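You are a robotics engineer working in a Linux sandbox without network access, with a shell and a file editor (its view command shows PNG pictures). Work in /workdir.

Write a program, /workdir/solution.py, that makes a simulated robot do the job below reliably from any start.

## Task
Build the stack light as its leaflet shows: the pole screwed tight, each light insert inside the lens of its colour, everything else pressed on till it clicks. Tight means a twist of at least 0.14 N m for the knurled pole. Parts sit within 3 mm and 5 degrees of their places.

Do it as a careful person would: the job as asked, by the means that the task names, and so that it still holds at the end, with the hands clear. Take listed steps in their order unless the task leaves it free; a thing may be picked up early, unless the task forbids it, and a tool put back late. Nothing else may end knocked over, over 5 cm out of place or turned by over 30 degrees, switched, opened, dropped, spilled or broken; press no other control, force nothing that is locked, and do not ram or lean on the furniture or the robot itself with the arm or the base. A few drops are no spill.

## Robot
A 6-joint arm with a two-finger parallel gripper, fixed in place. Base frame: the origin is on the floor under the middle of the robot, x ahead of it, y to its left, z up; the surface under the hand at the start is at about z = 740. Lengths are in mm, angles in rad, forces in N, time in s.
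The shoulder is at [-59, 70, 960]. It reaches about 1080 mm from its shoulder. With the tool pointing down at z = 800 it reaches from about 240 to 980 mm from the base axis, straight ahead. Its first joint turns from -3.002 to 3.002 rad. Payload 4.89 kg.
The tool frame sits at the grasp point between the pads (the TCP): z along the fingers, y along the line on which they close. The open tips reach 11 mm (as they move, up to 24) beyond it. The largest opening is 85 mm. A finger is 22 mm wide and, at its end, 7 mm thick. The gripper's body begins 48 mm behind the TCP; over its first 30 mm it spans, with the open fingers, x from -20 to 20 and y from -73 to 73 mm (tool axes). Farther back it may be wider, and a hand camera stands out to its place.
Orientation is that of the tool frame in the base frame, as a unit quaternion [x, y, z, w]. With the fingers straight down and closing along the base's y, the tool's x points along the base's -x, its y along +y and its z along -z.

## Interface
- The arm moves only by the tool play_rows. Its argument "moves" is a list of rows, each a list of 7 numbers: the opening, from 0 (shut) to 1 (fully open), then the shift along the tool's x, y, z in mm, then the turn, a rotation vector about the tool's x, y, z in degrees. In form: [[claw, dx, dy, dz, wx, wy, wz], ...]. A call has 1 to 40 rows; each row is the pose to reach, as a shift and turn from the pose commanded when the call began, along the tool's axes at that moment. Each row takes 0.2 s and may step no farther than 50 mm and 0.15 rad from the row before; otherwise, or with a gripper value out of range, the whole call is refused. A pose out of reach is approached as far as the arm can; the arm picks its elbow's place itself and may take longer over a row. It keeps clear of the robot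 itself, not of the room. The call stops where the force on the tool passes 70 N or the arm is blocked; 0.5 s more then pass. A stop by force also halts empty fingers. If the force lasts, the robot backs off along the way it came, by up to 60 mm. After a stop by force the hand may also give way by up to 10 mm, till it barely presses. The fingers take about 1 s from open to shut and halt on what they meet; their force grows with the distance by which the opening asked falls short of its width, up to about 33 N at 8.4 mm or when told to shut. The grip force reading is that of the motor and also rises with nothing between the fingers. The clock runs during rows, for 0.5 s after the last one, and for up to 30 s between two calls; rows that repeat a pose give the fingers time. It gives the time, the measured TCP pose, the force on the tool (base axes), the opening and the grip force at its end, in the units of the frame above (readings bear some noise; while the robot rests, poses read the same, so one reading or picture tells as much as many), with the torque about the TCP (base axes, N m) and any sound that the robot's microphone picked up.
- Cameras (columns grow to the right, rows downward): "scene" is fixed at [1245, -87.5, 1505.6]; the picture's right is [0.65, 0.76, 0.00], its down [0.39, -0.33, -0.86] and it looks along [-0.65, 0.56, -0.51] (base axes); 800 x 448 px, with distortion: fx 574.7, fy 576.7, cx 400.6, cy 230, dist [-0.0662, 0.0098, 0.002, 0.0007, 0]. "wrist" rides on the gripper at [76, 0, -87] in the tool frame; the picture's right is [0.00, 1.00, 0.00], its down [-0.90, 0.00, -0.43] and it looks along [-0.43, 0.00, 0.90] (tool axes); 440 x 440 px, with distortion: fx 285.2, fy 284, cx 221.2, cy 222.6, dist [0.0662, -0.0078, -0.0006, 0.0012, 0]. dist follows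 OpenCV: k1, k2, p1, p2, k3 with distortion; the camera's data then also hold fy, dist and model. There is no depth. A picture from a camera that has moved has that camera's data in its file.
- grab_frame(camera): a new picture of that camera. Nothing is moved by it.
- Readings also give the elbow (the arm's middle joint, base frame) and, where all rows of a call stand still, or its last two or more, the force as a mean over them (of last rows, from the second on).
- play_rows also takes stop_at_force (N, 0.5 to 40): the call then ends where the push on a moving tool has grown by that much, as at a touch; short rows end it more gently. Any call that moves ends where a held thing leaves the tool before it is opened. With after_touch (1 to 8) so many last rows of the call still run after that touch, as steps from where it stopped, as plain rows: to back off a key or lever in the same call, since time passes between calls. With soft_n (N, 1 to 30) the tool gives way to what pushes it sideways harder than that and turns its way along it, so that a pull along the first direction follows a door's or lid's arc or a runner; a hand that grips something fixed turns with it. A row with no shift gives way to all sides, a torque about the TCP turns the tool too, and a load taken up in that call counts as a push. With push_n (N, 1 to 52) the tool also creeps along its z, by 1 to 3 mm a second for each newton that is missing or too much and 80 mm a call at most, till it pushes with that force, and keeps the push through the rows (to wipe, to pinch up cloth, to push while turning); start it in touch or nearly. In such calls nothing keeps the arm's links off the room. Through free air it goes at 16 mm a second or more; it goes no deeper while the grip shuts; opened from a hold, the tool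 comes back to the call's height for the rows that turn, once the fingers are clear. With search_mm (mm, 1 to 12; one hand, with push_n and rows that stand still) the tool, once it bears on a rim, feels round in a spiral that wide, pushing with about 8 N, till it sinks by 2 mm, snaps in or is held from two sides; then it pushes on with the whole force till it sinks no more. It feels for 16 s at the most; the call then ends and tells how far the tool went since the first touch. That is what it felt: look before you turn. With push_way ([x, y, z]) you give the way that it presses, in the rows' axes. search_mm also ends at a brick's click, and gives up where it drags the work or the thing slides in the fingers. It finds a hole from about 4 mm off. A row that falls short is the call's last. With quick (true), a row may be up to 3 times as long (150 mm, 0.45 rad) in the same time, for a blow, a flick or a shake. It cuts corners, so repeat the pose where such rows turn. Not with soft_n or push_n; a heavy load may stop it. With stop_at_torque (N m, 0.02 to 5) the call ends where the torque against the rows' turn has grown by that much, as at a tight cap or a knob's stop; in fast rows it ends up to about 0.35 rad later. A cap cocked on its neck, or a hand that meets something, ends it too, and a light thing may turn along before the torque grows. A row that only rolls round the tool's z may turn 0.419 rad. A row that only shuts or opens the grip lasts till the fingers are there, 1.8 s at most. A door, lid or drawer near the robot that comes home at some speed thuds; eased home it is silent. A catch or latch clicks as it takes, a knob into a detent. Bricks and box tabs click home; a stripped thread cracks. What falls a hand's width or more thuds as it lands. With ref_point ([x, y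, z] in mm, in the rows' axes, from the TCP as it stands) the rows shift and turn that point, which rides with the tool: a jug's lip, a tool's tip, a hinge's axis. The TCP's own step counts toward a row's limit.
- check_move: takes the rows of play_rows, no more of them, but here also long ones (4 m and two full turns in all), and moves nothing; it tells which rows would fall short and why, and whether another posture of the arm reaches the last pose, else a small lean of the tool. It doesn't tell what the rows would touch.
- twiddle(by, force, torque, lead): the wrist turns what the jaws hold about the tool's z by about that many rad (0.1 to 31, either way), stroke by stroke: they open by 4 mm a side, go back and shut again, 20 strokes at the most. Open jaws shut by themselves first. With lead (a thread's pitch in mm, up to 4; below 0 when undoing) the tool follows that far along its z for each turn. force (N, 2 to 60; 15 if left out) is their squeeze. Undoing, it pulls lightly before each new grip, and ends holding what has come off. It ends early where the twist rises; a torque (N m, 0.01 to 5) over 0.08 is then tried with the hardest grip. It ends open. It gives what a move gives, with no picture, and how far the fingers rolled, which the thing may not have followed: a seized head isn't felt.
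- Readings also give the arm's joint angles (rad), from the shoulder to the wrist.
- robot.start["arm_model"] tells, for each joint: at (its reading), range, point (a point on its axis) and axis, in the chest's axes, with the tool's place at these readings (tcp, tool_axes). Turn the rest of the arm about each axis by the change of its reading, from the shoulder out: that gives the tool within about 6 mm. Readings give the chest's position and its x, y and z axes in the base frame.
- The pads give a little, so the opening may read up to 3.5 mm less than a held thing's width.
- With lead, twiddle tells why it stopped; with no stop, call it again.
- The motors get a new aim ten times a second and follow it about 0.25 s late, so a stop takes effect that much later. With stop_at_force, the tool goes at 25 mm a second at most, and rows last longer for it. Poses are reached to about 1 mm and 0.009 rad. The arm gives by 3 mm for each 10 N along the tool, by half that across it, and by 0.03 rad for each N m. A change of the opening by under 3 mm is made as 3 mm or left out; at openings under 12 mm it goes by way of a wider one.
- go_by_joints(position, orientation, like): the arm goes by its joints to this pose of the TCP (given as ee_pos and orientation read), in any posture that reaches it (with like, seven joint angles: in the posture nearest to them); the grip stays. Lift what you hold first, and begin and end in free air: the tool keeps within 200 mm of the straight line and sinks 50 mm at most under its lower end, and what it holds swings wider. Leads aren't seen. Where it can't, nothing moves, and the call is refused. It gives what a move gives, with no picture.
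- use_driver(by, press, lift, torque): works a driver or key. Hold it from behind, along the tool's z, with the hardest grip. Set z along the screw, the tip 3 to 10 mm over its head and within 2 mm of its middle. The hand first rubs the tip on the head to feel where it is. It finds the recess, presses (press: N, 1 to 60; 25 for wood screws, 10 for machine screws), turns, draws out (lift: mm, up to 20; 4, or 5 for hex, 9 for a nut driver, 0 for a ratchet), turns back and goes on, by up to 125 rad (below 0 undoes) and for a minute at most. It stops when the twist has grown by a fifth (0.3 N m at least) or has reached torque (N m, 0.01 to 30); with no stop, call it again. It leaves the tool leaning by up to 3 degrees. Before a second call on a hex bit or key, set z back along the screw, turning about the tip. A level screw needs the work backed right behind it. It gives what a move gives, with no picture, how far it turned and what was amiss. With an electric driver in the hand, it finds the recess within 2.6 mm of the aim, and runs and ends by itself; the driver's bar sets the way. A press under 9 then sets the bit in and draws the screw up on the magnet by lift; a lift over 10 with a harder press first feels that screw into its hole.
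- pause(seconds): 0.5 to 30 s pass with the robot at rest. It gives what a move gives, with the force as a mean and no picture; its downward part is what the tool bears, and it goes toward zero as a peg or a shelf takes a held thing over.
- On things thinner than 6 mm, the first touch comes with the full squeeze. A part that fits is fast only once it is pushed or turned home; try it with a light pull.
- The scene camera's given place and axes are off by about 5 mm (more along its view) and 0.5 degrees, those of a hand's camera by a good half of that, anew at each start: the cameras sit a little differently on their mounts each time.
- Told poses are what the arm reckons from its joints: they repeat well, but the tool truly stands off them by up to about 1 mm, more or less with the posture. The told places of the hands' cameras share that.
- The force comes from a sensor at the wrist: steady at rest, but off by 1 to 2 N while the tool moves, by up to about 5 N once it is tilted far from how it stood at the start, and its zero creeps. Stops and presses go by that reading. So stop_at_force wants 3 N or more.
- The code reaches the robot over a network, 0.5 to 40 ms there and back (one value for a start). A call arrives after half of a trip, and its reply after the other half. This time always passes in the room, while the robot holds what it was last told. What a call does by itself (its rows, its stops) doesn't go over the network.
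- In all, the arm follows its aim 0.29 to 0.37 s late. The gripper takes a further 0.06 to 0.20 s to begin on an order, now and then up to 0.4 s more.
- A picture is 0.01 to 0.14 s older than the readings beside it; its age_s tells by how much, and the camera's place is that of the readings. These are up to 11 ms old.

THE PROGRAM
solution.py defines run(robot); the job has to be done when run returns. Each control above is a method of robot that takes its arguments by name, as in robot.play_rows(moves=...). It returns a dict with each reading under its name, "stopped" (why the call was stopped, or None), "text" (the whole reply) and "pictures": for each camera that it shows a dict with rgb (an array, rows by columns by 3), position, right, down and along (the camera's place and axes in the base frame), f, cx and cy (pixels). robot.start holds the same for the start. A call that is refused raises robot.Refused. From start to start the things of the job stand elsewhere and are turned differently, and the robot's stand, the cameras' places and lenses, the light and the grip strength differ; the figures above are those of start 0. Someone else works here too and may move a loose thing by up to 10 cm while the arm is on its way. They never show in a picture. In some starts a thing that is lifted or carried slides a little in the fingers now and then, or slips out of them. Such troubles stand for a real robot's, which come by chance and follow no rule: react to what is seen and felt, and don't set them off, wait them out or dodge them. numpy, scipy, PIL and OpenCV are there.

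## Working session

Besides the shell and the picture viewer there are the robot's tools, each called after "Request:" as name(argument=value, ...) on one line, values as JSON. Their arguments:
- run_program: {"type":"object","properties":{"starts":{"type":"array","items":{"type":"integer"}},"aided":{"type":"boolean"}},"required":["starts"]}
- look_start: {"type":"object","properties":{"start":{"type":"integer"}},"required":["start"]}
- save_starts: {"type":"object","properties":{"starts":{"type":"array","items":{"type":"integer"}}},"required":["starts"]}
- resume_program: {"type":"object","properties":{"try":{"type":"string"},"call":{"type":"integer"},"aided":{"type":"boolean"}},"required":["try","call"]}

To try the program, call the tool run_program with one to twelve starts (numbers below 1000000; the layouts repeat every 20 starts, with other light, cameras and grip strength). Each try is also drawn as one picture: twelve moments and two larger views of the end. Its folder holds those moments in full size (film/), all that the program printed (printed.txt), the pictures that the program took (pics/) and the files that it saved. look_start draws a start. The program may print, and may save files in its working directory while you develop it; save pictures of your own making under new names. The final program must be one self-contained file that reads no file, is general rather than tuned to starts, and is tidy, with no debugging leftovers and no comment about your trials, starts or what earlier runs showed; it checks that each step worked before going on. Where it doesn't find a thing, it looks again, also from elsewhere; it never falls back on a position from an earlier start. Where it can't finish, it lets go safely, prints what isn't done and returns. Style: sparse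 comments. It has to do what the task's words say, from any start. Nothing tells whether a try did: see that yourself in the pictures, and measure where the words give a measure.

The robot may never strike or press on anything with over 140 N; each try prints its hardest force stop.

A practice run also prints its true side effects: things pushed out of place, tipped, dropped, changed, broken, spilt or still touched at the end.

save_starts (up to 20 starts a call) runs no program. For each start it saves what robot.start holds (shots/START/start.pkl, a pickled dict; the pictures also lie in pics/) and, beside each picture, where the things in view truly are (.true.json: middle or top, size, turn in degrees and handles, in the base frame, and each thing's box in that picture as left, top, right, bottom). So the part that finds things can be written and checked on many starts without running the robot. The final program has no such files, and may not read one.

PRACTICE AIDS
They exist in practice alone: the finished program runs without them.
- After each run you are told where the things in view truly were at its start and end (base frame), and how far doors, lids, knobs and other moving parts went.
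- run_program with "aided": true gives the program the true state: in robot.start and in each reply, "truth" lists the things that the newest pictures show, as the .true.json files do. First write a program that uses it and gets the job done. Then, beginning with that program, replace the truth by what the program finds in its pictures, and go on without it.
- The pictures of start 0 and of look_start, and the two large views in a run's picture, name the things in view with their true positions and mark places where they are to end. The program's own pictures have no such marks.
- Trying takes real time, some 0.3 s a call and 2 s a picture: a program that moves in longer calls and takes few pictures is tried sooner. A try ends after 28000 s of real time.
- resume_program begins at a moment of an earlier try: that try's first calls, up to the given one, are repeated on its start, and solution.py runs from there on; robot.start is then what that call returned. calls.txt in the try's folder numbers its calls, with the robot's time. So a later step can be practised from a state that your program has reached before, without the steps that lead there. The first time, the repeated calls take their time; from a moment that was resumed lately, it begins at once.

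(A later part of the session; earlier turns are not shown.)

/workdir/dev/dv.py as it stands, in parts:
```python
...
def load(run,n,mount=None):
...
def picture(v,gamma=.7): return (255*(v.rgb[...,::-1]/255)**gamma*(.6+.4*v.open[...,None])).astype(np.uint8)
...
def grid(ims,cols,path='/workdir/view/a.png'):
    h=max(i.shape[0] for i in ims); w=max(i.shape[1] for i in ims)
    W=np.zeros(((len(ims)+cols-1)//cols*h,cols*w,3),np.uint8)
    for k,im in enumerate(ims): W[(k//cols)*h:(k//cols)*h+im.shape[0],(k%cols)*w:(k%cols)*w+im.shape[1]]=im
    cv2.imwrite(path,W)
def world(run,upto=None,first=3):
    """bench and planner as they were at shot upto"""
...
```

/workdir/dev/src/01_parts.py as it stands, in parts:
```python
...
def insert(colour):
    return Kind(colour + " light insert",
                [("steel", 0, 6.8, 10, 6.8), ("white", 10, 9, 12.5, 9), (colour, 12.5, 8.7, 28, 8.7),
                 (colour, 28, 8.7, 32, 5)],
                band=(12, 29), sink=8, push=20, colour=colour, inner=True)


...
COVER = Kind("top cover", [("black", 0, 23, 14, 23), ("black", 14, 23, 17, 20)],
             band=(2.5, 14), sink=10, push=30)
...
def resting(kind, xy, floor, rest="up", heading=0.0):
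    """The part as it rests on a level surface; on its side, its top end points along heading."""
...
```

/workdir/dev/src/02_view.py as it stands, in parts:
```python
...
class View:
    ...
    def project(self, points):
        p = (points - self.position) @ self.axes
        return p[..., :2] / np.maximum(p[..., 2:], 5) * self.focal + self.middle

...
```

```bash
cd /workdir; cat dev/src/05_job.py
```

```text
# ------------------------------------------------------------------ the job

BENCH_HEIGHT = 740.0
LEAD = 1.5
TIGHT = 0.22


class Worker:
    """Moves about the bench, looks at it and keeps track of the parts."""

    def __init__(self, robot):
        self.arm = Arm(robot)
        self.eye = Eye(self.arm)
        self.linkage = Linkage(robot.start)
        self.bench = self.planner = None
        self.grasp = None
        self.misses = {}
        self.lost = {}          # where each part that has gone from its place was last

    def balls(self):
        if self.grasp:
            return hand_balls(self.grasp.width, self.grasp.held)
        return hand_balls(self.arm.opening)

    def glide(self, end):
        arm = self.arm
        rows = Planner(self.linkage, None).rows(arm.joints, end)
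        while len(rows):
            poses = self.linkage.place(rows[:38])[0]
            count = np.argmax(np.r_[Rotation.from_matrix(arm.aim.axes.T @ poses.axes).magnitude(), 9] > 2.4)
            arrived = arm.follow(poses[:count])
            self.feel_load()
            if not arrived:
                if self.planner:
                    self.planner.barred.append(end)
                raise Setback(f"the arm stopped on its way ({arm.stopped})")
            rows = rows[count:]

    def go(self, goal):
        corners = self.planner.way(self.arm.joints, goal, self.balls())
        if corners is None:
            self.planner.barred.append(goal)
            raise Setback("there is no clear way")
        for end in corners[1:]:
            if np.abs(end - self.arm.joints).max() > 0.003:
                self.glide(end)

    def feel_load(self):
        if self.grasp and self.arm.opening < self.grasp.width - 8:
            kind, self.grasp = self.grasp.held.kind, None
            self.lost[kind] = np.r_[self.arm.pose.position[:2], self.bench.floor]
            raise Setback(f"the {kind.name} slipped out of the fingers")

    def go_to_see(self, target, distance, heading=None, tilts=(0.0, 0.25, -0.25, -0.5)):
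        """Goes to where the camera has the target in the middle of its free field."""
        headings, tilt = np.tile(HEADINGS, len(tilts)), np.repeat(tilts, len(HEADINGS))
        axes = np.concatenate([tool_axes(HEADINGS, t) for t in tilts])
        ray = axes @ CAMERA_AXES @ unit(np.array([0, -0.12, 1]))
        joints = self.linkage.solve(Pose(target - distance * ray - axes @ CAMERA, axes))
        sight = self.bench.distance(target - np.linspace(90, distance, 8)[:, None, None] * ray).min(0)
        cost = 0.3 * np.abs(joints - self.arm.joints) @ TRAVEL + 2 * np.abs(tilt - tilts[0]) + 2 * (sight < 15)
        if heading is not None:
            cost += 3 * np.abs(np.angle(np.exp(1j * (headings - heading))))
        cost = np.where(self.planner.clearance(joints, self.balls()) > 14, cost, np.inf)
        for k in np.argsort(cost)[:4]:
            if np.isfinite(cost[k]):
                with contextlib.suppress(Setback):
                    self.go(joints[k])
                    return True
        return False

    def view_from(self, target, distance, **wishes):
        return [self.eye.shot()] if self.go_to_see(target, distance, **wishes) else []

    def set_bench(self, foot, views, leaflet=None):
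        if foot.axes[:, 1] @ (foot.centre - self.linkage.root) < 0:
            foot = foot.moved(spin=np.pi * UP)
        spans = [(25, 15, 0.08)]
        if leaflet is None:
            floor = foot.centre[2] - FOOT.length / 2
            leaflet = [*(foot.centre + 200 * foot.axes[:, 1])[:2], heading_of(foot.axes[:, 0]), floor]
            spans.insert(0, (200, 150, 0.4))
        self.bench = Bench(foot, fit_leaflet(views, leaflet, spans)[0])
        self.planner = Handler(self.linkage, self.bench)

    def spot_foot(self):
        """Finds the foot and the leaflet roughly; the arm swings aside if neither camera shows the foot."""
        def within(point):
            return 300 < np.linalg.norm((point - self.linkage.root)[:2]) < 1000

        high = Planner(self.linkage, None).raised(self.arm.joints, BENCH_HEIGHT + 340)
        for swing in (None, 0.0, -0.4, 0.4, -0.8, 0.8):
            if swing is not None:
                self.glide(high + swing * np.eye(6)[0])
            scene = View(self.arm.robot.grab_frame(camera="scene")["pictures"]["scene"])
            views = [scene] if swing is None else [scene, self.eye.shot()]
            for view in views:
                foot = detect([view], [FOOT], BENCH_HEIGHT, within).get(FOOT)
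                if foot:
                    return self.set_bench(foot, views)
        raise GiveUp("the foot was not found")

    def measure_foot(self):
        """Measures the foot and the camera's mount together; gives the views that it took."""
        rough, ahead = self.bench.foot, heading_of(self.bench.axes[:, 1])
        for side in (0, 0.9, -0.9):
            views = self.view_from(rough.centre, 340, heading=ahead + side)
            foot = detect(views, [FOOT], BENCH_HEIGHT, lambda p: np.linalg.norm(p - rough.centre) < 120).get(FOOT)
            if foot:
                break
        else:
            raise GiveUp("the wrist camera does not show the foot")
        self.set_bench(foot, views, self.bench.leaflet + np.r_[(foot.centre - rough.centre)[:2], 0, 0])
        for side, tilt, distance in ((0, 0.45, 240), (1.7, 0, 210), (0.8, -0.4, 220), (-0.6, 0, 210), (-1.9, 0, 210)):
            views += self.view_from(foot.centre, distance, heading=ahead + side, tilts=(tilt, tilt / 2, 0.2))
        foot = self.eye.calibrate(views, foot)
        views = [self.eye.placed(view, self.eye.mount) for view in views]
        if len(views) < 4 or np.median([edge_support(view, foot)[0] for view in views]) < 0.45:
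            raise GiveUp("the foot could not be measured")
        self.set_bench(foot, views, self.bench.leaflet)
        return views

    def survey(self, earlier=(), side=0.0):
        """Looks over the whole bench for the parts that are not yet on the stack."""
        bench, views = self.bench, []
        for x, y in ((0, -170), (-250, -130), (-250, 100), (0, 110), (250, 100), (250, -130)):
            views += self.view_from(bench.point(x, y), 380, heading=heading_of(bench.axes[:, 1]) + side,
                                    tilts=(0.1, 0.3, -0.15, -0.4, -0.6))
        clear = [view.without(bench.fixed_solids()) for view in views]
        bench.loose.update(detect(clear, STEPS[len(bench.stack):], bench.floor, bench.within))
        for view in (*earlier, *views):
            bench.note(view)
        bench.leaflet = fit_leaflet(views, bench.leaflet, [(25, 15, 0.08), (8, 6, 0.03)])[0]

    def look(self, wanted=None, view=None):
        """Follows the parts that have moved; gives the kinds that the picture shows for sure."""
        bench, view = self.bench, view or self.eye.shot()
        sure, gone = {}, []
        for kind, part in bench.loose.items():
            own = bench.unhidden(view, part)
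            if own.shows_part(part) > 0.6:
                fitted = settle(part, [own])
                score = merit(fitted, [own], expected=True)
                if kind is wanted:
                    other = detect([own], [kind], bench.floor, lambda p: np.linalg.norm(p - part.centre) < 40).get(kind)
                    if other and merit(other, [own]) > 1.25 * score:
                        fitted, score = other, merit(other, [own])
                if score:
                    sure[kind] = fitted
                elif own.bare_share(part) > 0.7:
                    gone.append(kind)
        rest = view.without(bench.fixed_solids() + [solid for part in sure.values() for solid in part.solids()])
        held = self.grasp and self.grasp.held.kind
        unseen = [kind for kind in STEPS[len(bench.stack):] if kind not in sure and kind is not held]
        for kind, part in detect([rest], unseen, bench.floor, bench.within).items():
            if kind not in bench.loose or np.linalg.norm(part.centre - bench.loose[kind].centre) < 150:
                sure[kind] = part
        for kind in gone:
            self.lost[kind] = bench.loose.pop(kind).centre
        bench.loose.update(sure)
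        self.lost = {kind: place for kind, place in self.lost.items() if kind not in sure}
        bench.note(view)
        return sure

    def look_round(self, kind, place):
        """Looks at a place from up to three sides, until the part shows."""
        ahead = heading_of(self.bench.axes[:, 1])
        return any(self.go_to_see(place, distance, heading) and kind in self.look(kind)
                   for distance, heading in ((340, None), (380, ahead + 1.3), (380, ahead - 1.3)))

    def find(self, kind):
        """Looks for a part where it was last, on the stack if that is near, then all over the bench."""
        last = self.bench.loose[kind].centre if kind in self.bench.loose else self.lost.get(kind)
        if last is not None and self.look_round(kind, last):
            return
        if last is not None and np.linalg.norm((last - self.bench.origin)[:2]) < 30:
            self.bench.loose[kind] = self.bench.seat(kind).moved(3 * UP)
            if self.look_round(kind, self.bench.loose[kind].centre):
                return
        self.bench.loose.pop(kind, None)
        self.lost.pop(kind, None)
        for side in (1.2, -1.2):
            self.survey(side=side)
            if kind in self.bench.loose:
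                return
        raise GiveUp(f"the {kind.name} was not found")

    def find_lost(self, wanted):
        """Finds the wanted part and any other that has gone from its place, as that may now be in the way."""
        while self.lost or wanted not in self.bench.loose:
            if wanted not in self.bench.loose:
                self.find(wanted)
            else:
                self.look_round(*self.lost.popitem())


class Builder(Worker):
    """Takes the parts, stands them up where needed and fits them."""

    def choose(self, kind, aside):
        part = self.bench.loose[kind]
        return (self.planner.plan(part, self.arm.joints, aside=aside)
                or self.planner.plan(part, self.arm.joints, ways_to(part, tight=True), aside=aside))

    def approach(self, kind, aside):
        """Goes to hover before the part, until a look from there shows it where the plan has it."""
        for _ in range(6):
            self.find_lost(kind)
            plan = self.choose(kind, aside)
            if plan is None:
                self.find(kind)
                plan = self.choose(kind, aside)
            if plan is None:
                return None
            grasp, expected = plan[0], self.bench.loose[kind]
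            self.arm.set_claw(grasp.opening)
            self.go(self.linkage.solve(grasp.pose.shifted(backed_off(grasp.pose.axes))))
            if kind not in self.look(kind):
                self.find(kind)
                continue
            part = self.bench.loose[kind]
            if part.axis @ expected.axis > 0.97 and np.linalg.norm(part.centre - expected.centre) < 10 and not self.lost:
                way = replace(grasp.way, margin=grasp.way.margin - 1.5)
                plan = self.planner.plan(part, self.arm.joints, [way], aside=aside)
                if plan:
                    return plan
        raise Setback(f"the {kind.name} could not be approached")

    def pick(self, grasp):
        arm, kind, back = self.arm, grasp.held.kind, backed_off(grasp.pose.axes)
        arm.straight(grasp.pose.shifted(0.75 * back))
        reached = arm.straight(grasp.pose, step=4.5, stop_at_force=5)
        if reached or np.linalg.norm(arm.pose.position - grasp.pose.position) < 2.5:
            if not reached:
                arm.straight(arm.pose.shifted(1.5 * UP))
            arm.set_claw(0)
            if -4.5 < arm.opening - grasp.width < 2.5:
                self.grasp = replace(grasp, held=arm.pose.hold(grasp.pose.carry(grasp.held)))
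                self.grasp.held.centre[1] = 0
                del self.bench.loose[kind]
                arm.straight(grasp.pose.shifted(LIFT * UP), step=14)
                return self.feel_load()
            arm.set_claw(grasp.opening)
        elif self.misses.get(kind):
            self.planner.barred.append(self.linkage.solve(grasp.pose))
        self.misses[kind] = True
        arm.straight(grasp.pose.shifted(back), step=12)
        self.find(kind)
        raise Setback(f"the fingers did not get the {kind.name}")

    def check_hold(self):
        """Measures how the part sits between the pads now; gives the view of the rest."""
        view, held = self.eye.shot(), self.grasp.held
        self.feel_load()

        def slid(by):
            return held.moved((0, 0, by[0]))

        self.slide = fit_edges(lambda by: [(view, view.tool.carry(slid(by)))], [6], (12, 6, 3, 2))
        return view.without(view.tool.carry(self.grasp.held).solids(), 8)

    def put(self, place, rest):
        arm, kind = self.arm, self.grasp.held.kind
        self.go(self.linkage.solve(place.shifted(LIFT * UP)))
        self.look(view=self.check_hold())
        if self.planner.sweep(stacked([place]), LIFT * UP, hand_balls(self.grasp.opening))[0] < 1 \
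                or self.bench.distance(place.carry(self.grasp.held).centre) < kind.radius + 4:
            raise Setback(f"the place for the {kind.name} is no longer free")
        arm.straight(place.shifted(12 * UP), step=5, stop_at_force=5)
        self.feel_load()
        if not arm.stopped:
            arm.straight(place.shifted(-8 * UP), step=1.5, stop_at_force=3)
            self.feel_load()
        self.bench.loose[kind] = self.planner.laid(self.grasp, arm.pose, rest)
        self.release(backed_off(place.axes))

    def put_back(self):
        """Puts the held part down on any free place."""
        for rest in ("up", "side"):
            for place in self.planner.placings(self.grasp, rest)[:40:8]:
                with contextlib.suppress(Setback):
                    self.put(place, rest)
                if not self.grasp:
                    return
        raise GiveUp(f"there is no place to put the {self.grasp.held.kind.name} down")

    def release(self, away):
        self.arm.set_claw(self.grasp.opening)
        self.grasp = None
        self.arm.straight(self.arm.aim.shifted(away), step=12)

    def above_stack(self, kind):
        """Carries the held part over the stack; gives the tool's pose with the part at home, and the way down."""
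        bench, held = self.bench, self.grasp.held
        seat = bench.seat(kind)
        rise = (bench.top() - seat.centre[2] + kind.length / 2 + 24) * UP
        axes = tool_axes(HEADINGS)
        gaps, joints = self.planner.sweep(Pose(seat.centre - axes @ held.centre, axes), rise,
                                          hand_balls(self.grasp.opening), bench.stack[-1].kind if bench.stack else None)
        cost = 0.3 * np.abs(joints - self.arm.joints) @ TRAVEL - 0.1 * np.minimum(gaps, 25)
        if gaps.max() < -50:
            raise GiveUp("the stack is out of reach")
        best = np.where(gaps > -50, cost, np.inf).argmin()
        self.go(joints[best])
        self.check_hold()
        axes = tool_axes(HEADINGS[best], self.grasp.upright)
        home = Pose(seat.centre - axes @ self.grasp.held.centre, axes)
        self.arm.straight(home.shifted(rise))
        return home, rise

    def enter(self, kind, home):
        """Lowers the part onto the stack and feels for the way in; tells whether it found it."""
        arm = self.arm
        arm.touch_down(home, kind.sink + 3)
        self.feel_load()
        if arm.pose.position[2] - home.position[2] < kind.sink - 3:
            return True
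        for search in (4, 8):
            outcome = arm.push(8, search_mm=search)
            self.feel_load()
            if arm.pose.position[2] - home.position[2] < kind.sink - (0 if "sank" in outcome else 3):
                return True
        return False

    def screw(self):
        """Screws the pole down and tightens it; tells whether it went all the way and took the twist."""
        arm, rolled = self.arm, 0.0
        arm.push(6)
        for _ in range(3):
            rolled += arm.call(arm.robot.twiddle, by=22, force=20, torque=TIGHT, lead=LEAD).get("fingers rolled", 0)
            if arm.stopped:
                break
        free = arm.twist
        arm.set_claw(0)
        for _ in range(12):
            arm.rows([[0, 0, 0, 0, 0, 2]] * 3)
            if arm.twist - free > TIGHT:
                break
        arm.aim = arm.pose
        return arm.twist - free > 0.8 * TIGHT

    def press(self):
        """Presses on the top of the stack with the shut fingertips until all of it is home; tells whether it is."""
        arm, top = self.arm, self.bench.stack[-1]
        touch = Pose(top.centre + (top.kind.length / 2 + tip_reach(0)) * UP, arm.aim.axes)
        arm.straight(touch.shifted(25 * UP), stop_at_force=5)
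        arm.set_claw(0)
        arm.touch_down(touch, 8)
        home = False
        for force in (top.kind.push, top.kind.push + 14):
            if not home and arm.pose.position[2] - touch.position[2] < top.kind.sink - 3:
                arm.push(force)
                home = arm.clicked() and arm.pose.position[2] - touch.position[2] < 1.5
        home = home or arm.pose.position[2] - touch.position[2] < 0.5
        arm.straight(touch.shifted(30 * UP), step=10)
        return home

    def mount(self, kind):
        arm, bench = self.arm, self.bench
        home, rise = self.above_stack(kind)
        arm.heard = ""
        if not self.enter(kind, home):
            arm.straight(arm.pose.shifted(rise), step=8)
            raise Setback(f"the {kind.name} did not go in")
        if kind is POLE and not self.screw():
            arm.straight(arm.pose.shifted(rise), step=4, stop_at_force=5)
            if not arm.stopped:
                raise Setback("the pole did not take the thread")
            self.release(rise)
            raise GiveUp("the pole does not come tight")
        self.release((bench.seat(kind).centre[2] + kind.length / 2 + tip_reach(0) + 25 - arm.pose.position[2]) * UP)
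        bench.stack.append(bench.seat(kind))
        if kind is not POLE and not self.press():
            bench.loose[kind] = bench.stack.pop().moved(3 * UP)
            raise Setback(f"the {kind.name} did not click home")

    def handle(self, kind, aside=False):
        """Takes the part and puts it on the stack or, as a step toward that, on the bench."""
        plan = self.approach(kind, aside)
        if plan is None:
            other = None if aside else next(self.planner.in_the_way(self.bench.loose[kind], self.arm.joints), None)
            if other is None:
                raise Setback(f"there is no way to take the {kind.name}")
            return self.handle(other, aside=True)
        grasp, place, rest = plan
        self.pick(grasp)
        if place:
            self.put(place, rest)
        else:
            self.mount(kind)

    def attempt(self, kind, aside=False):
        try:
            self.handle(kind, aside)
        except Setback as trouble:
            print(f"Trying again: {trouble}.")
            if self.grasp:
                self.put_back()

    def fit(self, kind):
        for _ in range(4):
            early = next(self.planner.soon_blocked(self.arm.joints), None)
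            if early is None:
                break
            self.attempt(early, aside=True)
        for _ in range(12):
            self.attempt(kind)
            if self.bench.stack and self.bench.stack[-1].kind is kind:
                return
        raise GiveUp(f"the {kind.name} could not be fitted")

    def withdraw(self):
        """Sets down whatever is still held and takes the hand away."""
        arm = self.arm
        if self.grasp:
            arm.straight(arm.aim.shifted((self.bench.floor - arm.aim.position[2]) * UP), step=6, stop_at_force=4)
            self.release(LIFT * UP)
        if self.bench:
            self.go_to_see(np.r_[self.bench.origin[:2], self.bench.top()], 330)


def run(robot):
    builder = Builder(robot)
    try:
        builder.spot_foot()
        builder.survey(builder.measure_foot())
        for kind in STEPS:
            builder.fit(kind)
    except (GiveUp, Setback) as trouble:
        done = len(builder.bench.stack) if builder.bench else 0
        print(f"Stopped: {trouble}. Not fitted: {', '.join(kind.name for kind in STEPS[done:])}.")
    with contextlib.suppress(Setback):
        builder.withdraw()
```

```bash
cd /workdir; cat dev/hooks.py; cat dev/dv.py; cat dev/odd.py; cat dev/sm.sh
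```

```text
# ================= DEV HOOKS
import pickle, time, traceback
np.set_printoptions(suppress=True, precision=1, linewidth=220)
_T={}; _N=[0]; _LOG=open('log.txt','w'); _S={}
def _log(*a): print(*a,file=_LOG,flush=True)
_KNOWN={'stopped','text','time','ee_pos','orientation','ft_force','wrist_torque','opening','grasp_force','joint angles','elbow',"joints allow a turn about the tool's z of",'chest position','chest axes','truth','pictures','mean force'}
class _Proxy:
    def __init__(s,r): s.r=r; s.Refused=r.Refused; s.start=r.start; s.n=0; s.last=r.start; pickle.dump({k:v for k,v in r.start.items() if k!='pictures'},open('start.pkl','wb'))
    def __getattr__(s,name):
        f=getattr(s.r,name)
        def g(**kw):
            o=f(**kw); s.n+=1
            for x in o.get('truth') or []: _T[x['name']]=x
            if name=='grab_frame':
                _N[0]+=1; b=_S.get('b')
                pickle.dump(dict(pic=o['pictures'][kw['camera']],cam=kw['camera'],p=np.array(s.last['ee_pos']),opening=s.last['opening'],truth=o.get('truth'),mount=b.eye.mount,
                    loose={k.name:(p.centre,p.axes,p.rest) for k,p in b.bench.loose.items()} if b.bench else {},
                    held=(b.grasp.held.kind.name,b.grasp.held.centre,b.grasp.held.axes) if b.grasp else None,
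                    foot=(b.bench.foot.centre,b.bench.foot.axes) if b.bench else None,leaflet=b.bench.leaflet if b.bench else None,stack=len(b.bench.stack) if b.bench else 0),open(f'shot{_N[0]:03d}.pkl','wb'))
                _log(f'   #{s.n} shot {_N[0]}')
            else:
                s.last=o
                extra={k:v for k,v in o.items() if k not in _KNOWN}
                opts={k:v for k,v in kw.items() if k!='moves'}
                if name!='pause' or extra:
                    _log(f'   #{s.n}',name if name!='play_rows' else f"rows{len(kw['moves'])}",opts or '','t',o['time'],'p',np.array(o['ee_pos']),'F',np.array(o.get('mean force',o['ft_force'])),'M',o['wrist_torque'],'w',o['opening'],o['grasp_force'],(o['stopped'] or '')[:70],extra or '')
                if any('leant' in k or 'thud' in str(v) or 'crack' in str(v) for k,v in extra.items()): print('!!',s.n,extra)
            return o
        return g
def _name(kind): return {'terminal base':'black terminal base','top cover':'black top cover'}.get(kind.name,kind.name)
def _err(p):
    t=_T.get(_name(p.kind))
    return '' if t is None else f"err {p.centre-np.array(t['centre'])} tilt {t['tilt']}"
def _d(x):
    if isinstance(x,Part): return f"<{x.kind.name} {x.rest} {x.centre} h{np.degrees(heading_of(x.axis)) if x.rest=='side' else 0:.0f} {_err(x)}>"
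    if isinstance(x,Kind): return x.name
    if isinstance(x,Pose): return f"P{x.position} h{np.degrees(heading_of(x.axes[:,1])-np.pi/2):.0f} t{np.arctan2(x.axes[2,0],-x.axes[2,2]):.2f}"
    if isinstance(x,Grasp): return f"G({_d(x.pose)} w{x.width} c{x.cost:.1f})"
    if isinstance(x,dict): return ' '.join(_d(v) for v in x.values())
    if isinstance(x,(tuple,list)): return '('+', '.join(_d(v) for v in x)+')'
    if isinstance(x,View): return 'V'
    return str(x)
def _wrap(cls,name,after=None):
    if not hasattr(cls,name): return
    f=getattr(cls,name)
    def g(s,*a,**k):
        _log(name,*[_d(x) for x in a]); t=time.process_time()
        try: r=f(s,*a,**k)
        except Exception as e: _log('  ',name,'raised',repr(e)); raise
        _log('  =',name,_d(r) if r is not None else '',after(s) if after else '',f'[{time.process_time()-t:.1f}s]'); return r
    setattr(cls,name,g)
def _held(s):
    if not s.grasp: return ''
    h=s.grasp.held; return f"{h.centre} sl{getattr(s,'slide','')} upright {np.degrees(s.grasp.upright):.1f} {_err(s.arm.pose.carry(h))}"
for _n in 'look find approach mount put fit handle enter press screw put_back'.split(): _wrap(Builder,_n)
_wrap(Builder,'pick',_held); _wrap(Builder,'check_hold',_held)
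_wrap(Builder,'survey',lambda s:_d(s.bench.loose)+f' leaflet {s.bench.leaflet}')
_wrap(Builder,'measure_foot',lambda s:f'{s.bench.foot.centre.round(2).tolist()} {s.eye.mount[:3]} {np.degrees(s.eye.mount[3:]).round(2).tolist()}')
_follow=Arm.follow
def _f(s,poses,**k):
    r=_follow(s,poses,**k); e=s.pose.position-poses.position[-1]
    if k or np.linalg.norm(e)>1.5: _log('      miss',e,np.degrees(Rotation.from_matrix(s.pose.axes@poses.axes[-1].T).as_rotvec()))
    return r
Arm.follow=_f
_init=Builder.__init__
def _i(s,r): _init(s,r); _S['b']=s
Builder.__init__=_i
_run=run
def run(robot):
    p=_Proxy(robot)
    try: _run(p)
    except Exception: traceback.print_exc(); _log(traceback.format_exc())
    b=_S['b']; print('calls',p.n,'shots',_N[0],'time',p.last['time'],'cpu',round(time.process_time()))
    if b.bench: cv2.imwrite('map.png',np.dstack([b.bench.bare,b.bench.room>0,b.bench.strange]).astype(np.uint8).transpose(1,0,2)[::-1]*255)
import glob,pickle,time,sys
for f in sorted(glob.glob('/workdir/dev/src/*.py')): exec(compile(open(f).read(),f,'exec'))
np.set_printoptions(suppress=True, precision=2, linewidth=200)
K={k.name:k for k in STEPS}; K['foot']=FOOT
def load(run,n,mount=None):
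    d=glob.glob(f'/workdir/runs/{run:03d}_*')[0] if isinstance(run,int) else run
    s=pickle.load(open(f'{d}/shot{n:03d}.pkl','rb')); v=View(s['pic'])
    if s['cam']=='wrist':
        v.tool=Pose(s['p'],v.axes@CAMERA_AXES.T); m=s['mount'] if mount is None else mount
        v=Eye.placed(v,m).without([v.tool.world(q) for q in hand_solids(s['opening'])],3)
    v.s=s; v.loose={K[k]:Part(K[k],*x) for k,x in s['loose'].items()}
    v.held=Part(K[s['held'][0]],*s['held'][1:]) if s['held'] else None
    v.foot=Part(FOOT,*s['foot']) if s['foot'] else None
    return v
def picture(v,gamma=.7): return (255*(v.rgb[...,::-1]/255)**gamma*(.6+.4*v.open[...,None])).astype(np.uint8)
def overlay(v,parts,zoom=4,pad=12,size=None,gamma=.7,im=None):
    uv=np.vstack([v.project(p.world(p.kind.hull)) for p in parts]); c=(uv.min(0)+uv.max(0))/2; h=int(np.ptp(uv,axis=0).max()/2+pad)
    if size: zoom=size/(2*h)
    M=np.array([[zoom,0,zoom*(h-c[0])],[0,zoom,zoom*(h-c[1])]]); n=size or int(2*h*zoom)
    im=cv2.warpAffine(picture(v,gamma) if im is None else im,M,(n,n),flags=cv2.INTER_CUBIC)
    for p in parts:
        P=model_edges(v,p)[0]
        for q in v.project(p.world(P))@M[:,:2].T+M[:,2]: cv2.circle(im,(int(q[0]*8),int(q[1]*8)),8,(255,0,255),-1,cv2.LINE_AA,3)
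    return im
def classes(v): return (np.dstack([v.shows['table'],v.shows['metal'],v.shows['black']])*255).astype(np.uint8)
def grid(ims,cols,path='/workdir/view/a.png'):
    h=max(i.shape[0] for i in ims); w=max(i.shape[1] for i in ims)
    W=np.zeros(((len(ims)+cols-1)//cols*h,cols*w,3),np.uint8)
    for k,im in enumerate(ims): W[(k//cols)*h:(k//cols)*h+im.shape[0],(k%cols)*w:(k%cols)*w+im.shape[1]]=im
    cv2.imwrite(path,W)
def world(run,upto=None,first=3):
    """bench and planner as they were at shot upto"""
    d=glob.glob(f'/workdir/runs/{run:03d}_*')[0] if isinstance(run,int) else run
    n=upto or len(glob.glob(d+'/shot*.pkl')); last=load(d,n)
    B=Bench(last.foot,last.s['leaflet'])
    for k in range(first,n+1):
        v=load(d,k,last.s['mount'])
        if v.s['cam']!='wrist' or v.held: continue
        nx=load(d,min(max(k+1,14),n)); B.loose=nx.loose; B.stack=[]
        for kind in STEPS[:v.s['stack']]: B.stack.append(B.seat(kind))
        B.note(v)
    B.loose=last.loose
    L=Linkage(pickle.load(open(d+'/start.pkl','rb')))
    return B,Handler(L,B),last
import sys,re,numpy as np
for d in sys.argv[1:]:
    L=open(d+'/log.txt').read().split('\n'); out=[]; cur=''
    for i,l in enumerate(L):
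        if l.startswith('handle'): cur=l[7:].replace('light insert','ins').replace(' False','')
        m=re.search(r'= (check_hold|pick).*upright (\S+) err \[(.*?)\] tilt (\d+)',l)
        if m:
            e=np.array(m[3].split(),float); t=int(m[4])
            if np.abs(e).max()>1.6 or not (t<3 or 87<t<100): out.append(f'{cur}: {m[1]} u{m[2]} err {e} tilt {t} (line {i})')
        if re.search(r"= press False|screw False|search_mm|enter False|thud|'pop|crack|leant|slid|^survey$|^survey [-0-9]|^put_back|left",l) or ('raised' in l and not re.match(r'\s*(handle|fit) raised',l)): out.append(f'{cur}: {l.strip()[:150]} (line {i})')
    r=[float(x) for x in re.findall(r"'fingers rolled': ([-0-9.]+)",'\n'.join(L))]
    print('==',d,'rolled',r,'snaps',sum("'snap'" in l for l in L)); 
    for o in out[:14]: print('    ',o)
#!/bin/bash
# compact summary of logs
for d in "$@"; do echo "== $d"; grep -E "^handle|= pick|= check_hold|raised|= is_fast|= press_top|= screw|search_mm|= enter False|thud|pop|crack|^find|^survey|leant|slid" $d/log.txt | sed -E 's/ \[[0-9.]+s\]//; s/light insert/ins/g; s/  += //; s/ +/ /g' | awk '/^handle/{printf "\n%s",$0;next}{printf " | %s",substr($0,1,110)}' | sed 's/^handle //; s/upright/u/g; s/check_hold/ch/g; s/ False |/ |/'; echo; done
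```

```bash
cd /workdir; ls runs/016_start17 | head -30; tail -n 130 runs/016_start17/log.txt | cut -c1-260
```

```text
calls.txt
film
film.png
log.txt
map.png
pics
printed.txt
shot001.pkl
shot002.pkl
shot003.pkl
shot004.pkl
shot005.pkl
shot006.pkl
shot007.pkl
shot008.pkl
shot009.pkl
shot010.pkl
shot011.pkl
shot012.pkl
shot013.pkl
shot014.pkl
shot015.pkl
shot016.pkl
shot017.pkl
shot018.pkl
shot019.pkl
shot020.pkl
shot021.pkl
shot022.pkl
shot023.pkl
   #463 rows1  t 918.5 p [281.  655.2 774.7] F [-0.5 -0.2 -0.1] M [0.06, -0.04, 0.03] w 59.6 0.0  
   #464 rows8  t 920.8 p [284.  644.5 849. ] F [-0.8 -0.2 -0.5] M [0.07, -0.12, -0.01] w 59.6 0.1  
  = put   [0.3s]
  = handle   [2.4s]
handle red lens False
approach red lens False
   #465 rows1  t 921.8 p [283.9 644.5 849. ] F [-0.8 -0.3 -0.5] M [0.08, -0.09, 0.0] w 59.6 0.2  
   #466 rows5  t 923.5 p [281.  656.1 848.2] F [-0.2 -0.8 -0.2] M [0.12, -0.06, 0.02] w 59.6 0.1  
look red lens
   #468 shot 61
  = look <red lens up [280.8 656.  766. ] h0 err [-0.2 -0.   0. ] tilt 0>  [0.5s]
  = approach (G(P[280.8 656.  772.9] h-75 t0.00 w45.4 c-0.7), None, None)  [0.8s]
pick G(P[280.8 656.  772.9] h-75 t0.00 w45.4 c-0.7)
   #469 rows2  t 926.2 p [280.9 656.4 829.5] F [-0.2 -0.5 -0.3] M [0.09, -0.04, 0.04] w 59.6 0.1  
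   #470 rows14 {'stop_at_force': 5} t 929.6 p [280.6 655.8 773. ] F [-0.7 -0.3 -0.3] M [0.04, -0.12, 0.02] w 59.6 0.0  
      miss [-0.2 -0.2  0.1] [ 0.1  0.1 -0. ]
   #471 rows1  t 931.5 p [280.6 655.8 773.1] F [-0.5 -0.4 -0.1] M [0.07, -0.09, 0.02] w 45.1 31.7  
   #472 rows7  t 933.5 p [280.7 655.7 848.1] F [-0.3 -0.7 -0.6] M [0.1, -0.07, 0.01] w 45.1 31.8  
  = pick  [0.1 0.  7.1] sl[-0.8] upright 0.1 err [-0.3 -0.2  0. ] tilt 0 [0.0s]
mount red lens
   #473 rows7  t 935.6 p [ 279.9  655.2 1030.1] F [-0.4 -0.2 -1.1] M [0.04, -0.08, 0.01] w 45.1 32.7  
   #474 rows6  t 937.5 p [ 420.6  575.4 1029.5] F [-0.8 -0.8 -0.8] M [0.1, -0.14, 0.02] w 45.1 32.2  
   #475 rows3  t 938.8 p [ 420.5  575.4 1010.8] F [-0.3 -0.2 -0.5] M [0.03, -0.07, 0.03] w 45.1 32.4  
check_hold
   #477 shot 62
  = check_hold V [0.1 0.  7.1] sl[-0.2] upright 0.1 err [ 0.5 -0.4 -0.3] tilt 0 [0.1s]
   #478 rows2  t 941.0 p [ 420.5  575.4 1010.8] F [-0.5  0.  -0.3] M [0.0, -0.1, 0.03] w 45.1 32.1  
enter red lens P[420.2 575.3 953.1] h-90 t0.00
   #479 rows13 {'stop_at_force': 5} t 944.2 p [420.6 575.5 966.3] F [-0.4 -0.3 -0.4] M [0.04, -0.1, 0.02] w 45.1 32.4  
      miss [0.4 0.2 0.2] [-0.5 -0.2 -0.1]
   #480 rows13 {'stop_at_force': 4} t 947.0 p [420.6 575.3 954.7] F [-0.7 -0.8 -0.2] M [0.05, -0.08, 0.03] w 45.1 32.4 stopped in row 11: the force on the tool changed by as much as was ask {'stopped in row 11': "the force on the tool changed by as much as was
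      miss [0.4 0.  5.6] [ 0.2  0.1 -0.2]
  = enter True  [0.0s]
   #481 rows1  t 948.3 p [420.6 575.3 954.7] F [-0.4 -0.6 -0.2] M [0.05, 0.0, 0.03] w 59.2 0.0  
   #482 rows7  t 950.3 p [ 419.6  574.8 1020.9] F [-0.2 -0.3 -0.8] M [0.06, -0.04, 0.0] w 59.6 0.0  
press
   #483 rows2 {'stop_at_force': 5} t 951.4 p [ 420.  576. 1021.] F [-0.4 -0.2 -0.5] M [0.04, -0.07, 0.01] w 59.6 0.1  
      miss [-0.2  0.6 -0.2] [ 0.  -0.   0.2]
   #484 rows1  t 953.2 p [ 420.   576.  1020.9] F [-0.3 -0.4 -0.7] M [0.06, -0.04, 0.02] w 0.0 26.4  
   #485 rows6 {'stop_at_force': 5} t 955.1 p [ 419.8  575.  1004.2] F [-0.2 -0.4  0. ] M [0.05, -0.07, 0.01] w 0.0 27.1  
      miss [-0.4 -0.4 -0. ] [-0.  0.  0.]
   #486 rows9 {'stop_at_force': 4} t 957.0 p [420.1 575.3 998.1] F [-0.4 -0.4  0.1] M [0.06, -0.07, 0.03] w 0.0 26.8 stopped in row 7: the force on the tool changed by as much as was aske {'stopped in row 7': "the force on the tool changed by as much as was as
      miss [-0.1 -0.1  5.9] [ 0.  -0.   0.2]
   #487 rows8 {'push_n': 30} t 959.2 p [420.5 575.1 996.7] F [-2.6 -2.4 24.2] M [-0.22, -0.01, 0.02] w 0.0 22.5  {'heard': 'snap'}
   #488 rows8 {'push_n': 1} t 961.5 p [420.3 575.  996.8] F [-1.1 -0.9  5.2] M [0.05, -0.09, 0.02] w 0.0 23.0  
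   #489 rows4  t 962.9 p [ 420.1  575.8 1025.7] F [ 0.  -0.2 -0.8] M [0.04, -0.03, 0.0] w 0.0 26.4  
  = press True  [0.0s]
  = mount   [0.2s]
  = handle   [1.0s]
  = fit   [3.4s]
fit top cover
handle top cover False
approach top cover False
   #490 rows1  t 964.7 p [ 420.1  575.9 1025.6] F [-0.3 -0.5 -0.6] M [0.05, -0.08, 0.01] w 59.6 0.0  
   #491 rows13  t 968.0 p [171.4 745.3 957.9] F [-0.3 -0.7  0. ] M [0.1, -0.07, 0.02] w 59.6 0.0  
      miss [-0.  -0.2 -2.1] [-0.2 -0.1  0.2]
   #492 rows5  t 969.7 p [171.6 745.4 839.7] F [-0.4 -0.7 -0.2] M [0.1, -0.1, 0.02] w 59.6 0.0  
look top cover
   #494 shot 63
  = look <top cover up [170.8 744.8 748.5] h0 err [-0.2  0.8  0.5] tilt 0>  [0.2s]
  = approach (G(P[170.8 744.8 764.5] h-15 t0.00 w46 c-0.3), None, None)  [0.4s]
pick G(P[170.8 744.8 764.5] h-15 t0.00 w46 c-0.3)
   #495 rows2  t 972.0 p [170.5 744.3 821.3] F [-0.6 -0.2 -0.2] M [0.03, -0.1, 0.02] w 59.6 0.0  
   #496 rows14 {'stop_at_force': 5} t 975.5 p [170.9 745.1 764.9] F [-0.3 -0.2 -0.3] M [0.05, -0.08, 0.02] w 59.6 0.1  
      miss [0.1 0.3 0.4] [-0.1 -0.1  0.1]
   #497 rows1  t 977.4 p [170.9 745.1 765.1] F [-0.3 -0.4 -0. ] M [0.05, -0.07, 0.02] w 46.0 31.9  
   #498 rows7  t 979.4 p [170.7 744.6 839.6] F [-0.2 -0.8 -0.7] M [0.12, -0.07, 0.01] w 46.0 32.0  
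  = pick  [ 0.1  0.  16.6] sl[-0.2] upright -0.2 err [-0.3  0.6 -0. ] tilt 0 [0.0s]
mount top cover
   #499 rows7  t 981.6 p [ 171.7  743.9 1029.8] F [-0.2 -0.4 -0.6] M [0.06, -0.06, 0.02] w 46.0 32.1  
   #500 rows10  t 984.1 p [ 413.5  582.4 1029.6] F [-0.2  0.3  0. ] M [-0.03, -0.05, 0.03] w 0.0 4.0 stopped in row 10: the held thing left the tool; the commanded pose is {'heard': 'thud', 'stopped in row 10': 'the held thing left the tool; the commanded pose
      miss [-6.8  7.1 -0.4] [-0.1  0.1  0.8]
   mount raised Setback('the top cover slipped out of the fingers')
   handle raised Setback('the top cover slipped out of the fingers')
handle top cover False
approach top cover False
find top cover
   #501 rows5  t 985.9 p [ 335.3  627.4 1030.1] F [ 0.  -0.7 -0.1] M [0.09, -0.06, 0.03] w 0.0 25.0  
   #502 rows4  t 987.3 p [335.8 627.2 960.7] F [-0.1 -0.3 -0.3] M [0.03, -0.08, 0.03] w 0.0 25.2  
look top cover
   #504 shot 64
  = look <top cover up [302.  613.2 748.5] h0 err [0.  1.2 3.5] tilt 180>  [0.3s]
  = find   [0.4s]
   #505 rows1  t 990.6 p [335.9 627.2 960.8] F [-0.1 -0.5 -0.2] M [0.03, -0.09, 0.03] w 60.5 0.0  
   #506 rows5  t 992.3 p [301.9 614.  839.8] F [-0.5 -0.7 -0.1] M [0.11, -0.11, 0.02] w 60.5 0.0  
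look top cover
   #508 shot 65
  = look <top cover up [302.  612.7 748.5] h0 err [-0.   0.7  3.5] tilt 180>  [0.3s]
  = approach (G(P[302.  612.7 764.5] h-30 t0.00 w46 c-0.3), None, None)  [0.9s]
pick G(P[302.  612.7 764.5] h-30 t0.00 w46 c-0.3)
   #509 rows2  t 994.8 p [301.9 612.6 820.1] F [-0.1 -0.6 -0.1] M [0.08, -0.05, 0.02] w 60.5 0.0  
   #510 rows14 {'stop_at_force': 5} t 998.2 p [302.3 613.  764.8] F [-0.3 -0.7  0. ] M [0.11, -0.07, 0.02] w 60.5 0.1  
      miss [0.3 0.3 0.3] [ 0.1 -0.3 -0. ]
   #511 rows1  t 1000.1 p [302.3 613.  764.8] F [-0.3 -0.6 -0.1] M [0.1, -0.05, 0.02] w 46.0 32.7  
   #512 rows7  t 1002.1 p [301.9 612.8 839.6] F [-0.3 -0.3 -0.5] M [0.05, -0.09, 0.01] w 46.0 32.7  
  = pick  [ 0.2  0.  16.3] sl[-0.2] upright -0.2 err [-0.3  0.9 -1.7] tilt 173 [0.0s]
mount top cover
   #513 rows7  t 1004.3 p [ 301.1  614.2 1030.1] F [-0.1 -0.9 -0.3] M [0.14, -0.05, 0.01] w 46.0 32.6  
   #514 rows5  t 1005.9 p [ 420.1  575.4 1030. ] F [-0.7 -0.2 -0.3] M [0.02, -0.12, 0.02] w 46.0 32.1  
   #515 rows3  t 1007.2 p [ 420.4  575.6 1020.8] F [ 0.  -0.5 -0.4] M [0.08, -0.04, 0.03] w 46.0 32.9  
check_hold
   #517 shot 66
  = check_hold V [ 0.2  0.  16.3] sl[-4.3] upright -0.2 err [-0.8  0.7 -2.4] tilt 173 [0.1s]
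   #518 rows2  t 1009.4 p [ 420.3  575.6 1020.8] F [-0.1 -0.8 -0.1] M [0.13, -0.06, 0.03] w 46.0 32.4  
enter top cover P[420.3 575.3 986.8] h-45 t-0.00
   #519 rows7 {'stop_at_force': 5} t 1011.5 p [420.2 575.6 999.7] F [-0.3 -0.4 -0.4] M [0.06, -0.09, 0.01] w 46.0 32.6  
      miss [-0.1  0.3 -0.1] [-0.1 -0.2 -0. ]
   #520 rows13 {'stop_at_force': 4} t 1013.2 p [420.6 575.8 996.5] F [-0.1 -0.5  0.1] M [0.06, -0.03, 0.01] w 46.0 32.4 stopped in row 6: the force on the tool changed by as much as was aske {'stopped in row 6': "the force on the tool changed by as much as was
      miss [ 0.3  0.5 13.7] [-0.1 -0.2 -0. ]
   #521 rows8 {'push_n': 8, 'search_mm': 4} t 1016.5 p [422.8 575.9 996. ] F [-0.6 -1.   7.2] M [0.11, -0.14, 0.0] w 46.0 32.6 stopped in row 8: it sank and bears again, or is held from two sides;  {'the tool went since the first touch': [1.8, -0.3, -0.3], 'he
   #522 rows8 {'push_n': 1} t 1018.7 p [422.7 576.  996. ] F [-0.4 -0.5  0.8] M [0.09, -0.09, 0.01] w 46.0 32.2  {'heard': 'snap'}
  = enter True  [0.0s]
   #523 rows1  t 1020.0 p [422.7 576.  996. ] F [-0.5 -0.5 -0.3] M [0.1, -0.09, 0.01] w 60.1 0.1  
   #524 rows4  t 1021.5 p [ 422.4  575.6 1027.8] F [-0.3 -0.5 -0.7] M [0.07, -0.1, 0.0] w 60.1 0.1  
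press
   #525 rows2 {'stop_at_force': 5} t 1022.5 p [ 420.2  575.  1027.8] F [ 0.1 -0.2 -0.4] M [0.03, -0.04, 0.0] w 60.1 0.1  
      miss [ 0.  -0.4 -0.4] [-0.   0.1  0. ]
   #526 rows1  t 1024.2 p [ 420.3  575.  1027.8] F [ 0.  -0.5 -0.5] M [0.06, -0.07, 0.0] w 0.0 26.4  
   #527 rows6 {'stop_at_force': 5} t 1026.0 p [ 420.4  575.8 1011.8] F [-0.2 -0.7 -0.4] M [0.12, -0.06, 0.03] w 0.0 26.5  
      miss [0.2 0.4 0.6] [-0.   0.1  0. ]
   #528 rows10 {'stop_at_force': 4} t 1028.5 p [ 420.4  575.9 1002.9] F [-0.7 -0.7  0.5] M [0.1, -0.11, 0.01] w 0.0 27.1 stopped in row 10: the force on the tool changed by as much as was ask {'stopped in row 10': "the force on the tool changed by as much as w
      miss [0.2 0.5 3.7] [-0.   0.1  0. ]
   #529 rows8 {'push_n': 30} t 1030.7 p [ 420.8  576.4 1002.6] F [-2.4 -3.1 24.3] M [0.01, 0.04, 0.0] w 0.0 22.6  
   #530 rows8 {'push_n': 1} t 1033.0 p [ 420.5  575.8 1002.8] F [-0.7 -1.   5.3] M [0.11, -0.04, 0.01] w 0.0 26.9  
   #531 rows5  t 1034.6 p [ 420.   575.5 1032.3] F [-0.6 -0.4 -0.9] M [0.07, -0.11, 0.0] w 0.0 26.6  
  = press True  [0.0s]
  = mount   [0.3s]
  = handle   [1.2s]
  = fit   [1.7s]
   #532 rows7  t 1036.8 p [ 398.5  596.  1205.6] F [-0.1 -0.8 -0.6] M [0.1, -0.05, 0.01] w 0.0 26.7  
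```

```bash
cd /workdir; cat > /tmp/a.py <<'E'
import sys; sys.path.insert(0,'/workdir/dev')
from dv import *
d='/workdir/runs/016_start17'
ims=[]
for n in (63,64,65):
    v=load(d,n); t=[x for x in v.s['truth'] if 'cover' in x['name']][0]; print(n,t)
    p=resting(COVER,t['centre'][:2],740)
    for g in (0.7,0.35):
        uv=v.project(p.world(p.kind.hull)); c=uv.mean(0); h=int(np.ptp(uv,axis=0).max()/2+15); z=400/(2*h)
        M=np.array([[z,0,z*(h-c[0])],[0,z,z*(h-c[1])]])
        raw=np.asarray(v.s['pic']['rgb'])[...,::-1]
        ims.append(cv2.warpAffine(picture(v,g),M,(400,400),flags=cv2.INTER_CUBIC))
v=load(d,66); ims.append(picture(v,.5)); print([x for x in v.s['truth'] if 'cover' in x['name']])
grid(ims,4)
E
python /tmp/a.py
```

```text
63 {'name': 'black top cover', 'centre': [171.0, 744.0, 748.0], 'size': [46.0, 46.0, 17.0], 'yaw': -17.0, 'tilt': 0, 'foot_top_z': [740.0, 757.0]}
64 {'name': 'black top cover', 'centre': [302.0, 612.0, 745.0], 'size': [46.0, 46.0, 17.0], 'yaw': -140.0, 'tilt': 180, 'foot_top_z': [737.0, 754.0]}
65 {'name': 'black top cover', 'centre': [302.0, 612.0, 745.0], 'size': [46.0, 46.0, 17.0], 'yaw': -140.0, 'tilt': 180, 'foot_top_z': [737.0, 754.0]}
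[{'name': 'black top cover', 'centre': [421.0, 575.0, 1007.0], 'size': [46.0, 46.0, 17.0], 'yaw': -155.0, 'tilt': 173, 'foot_top_z': [994.0, 1019.0]}]
```

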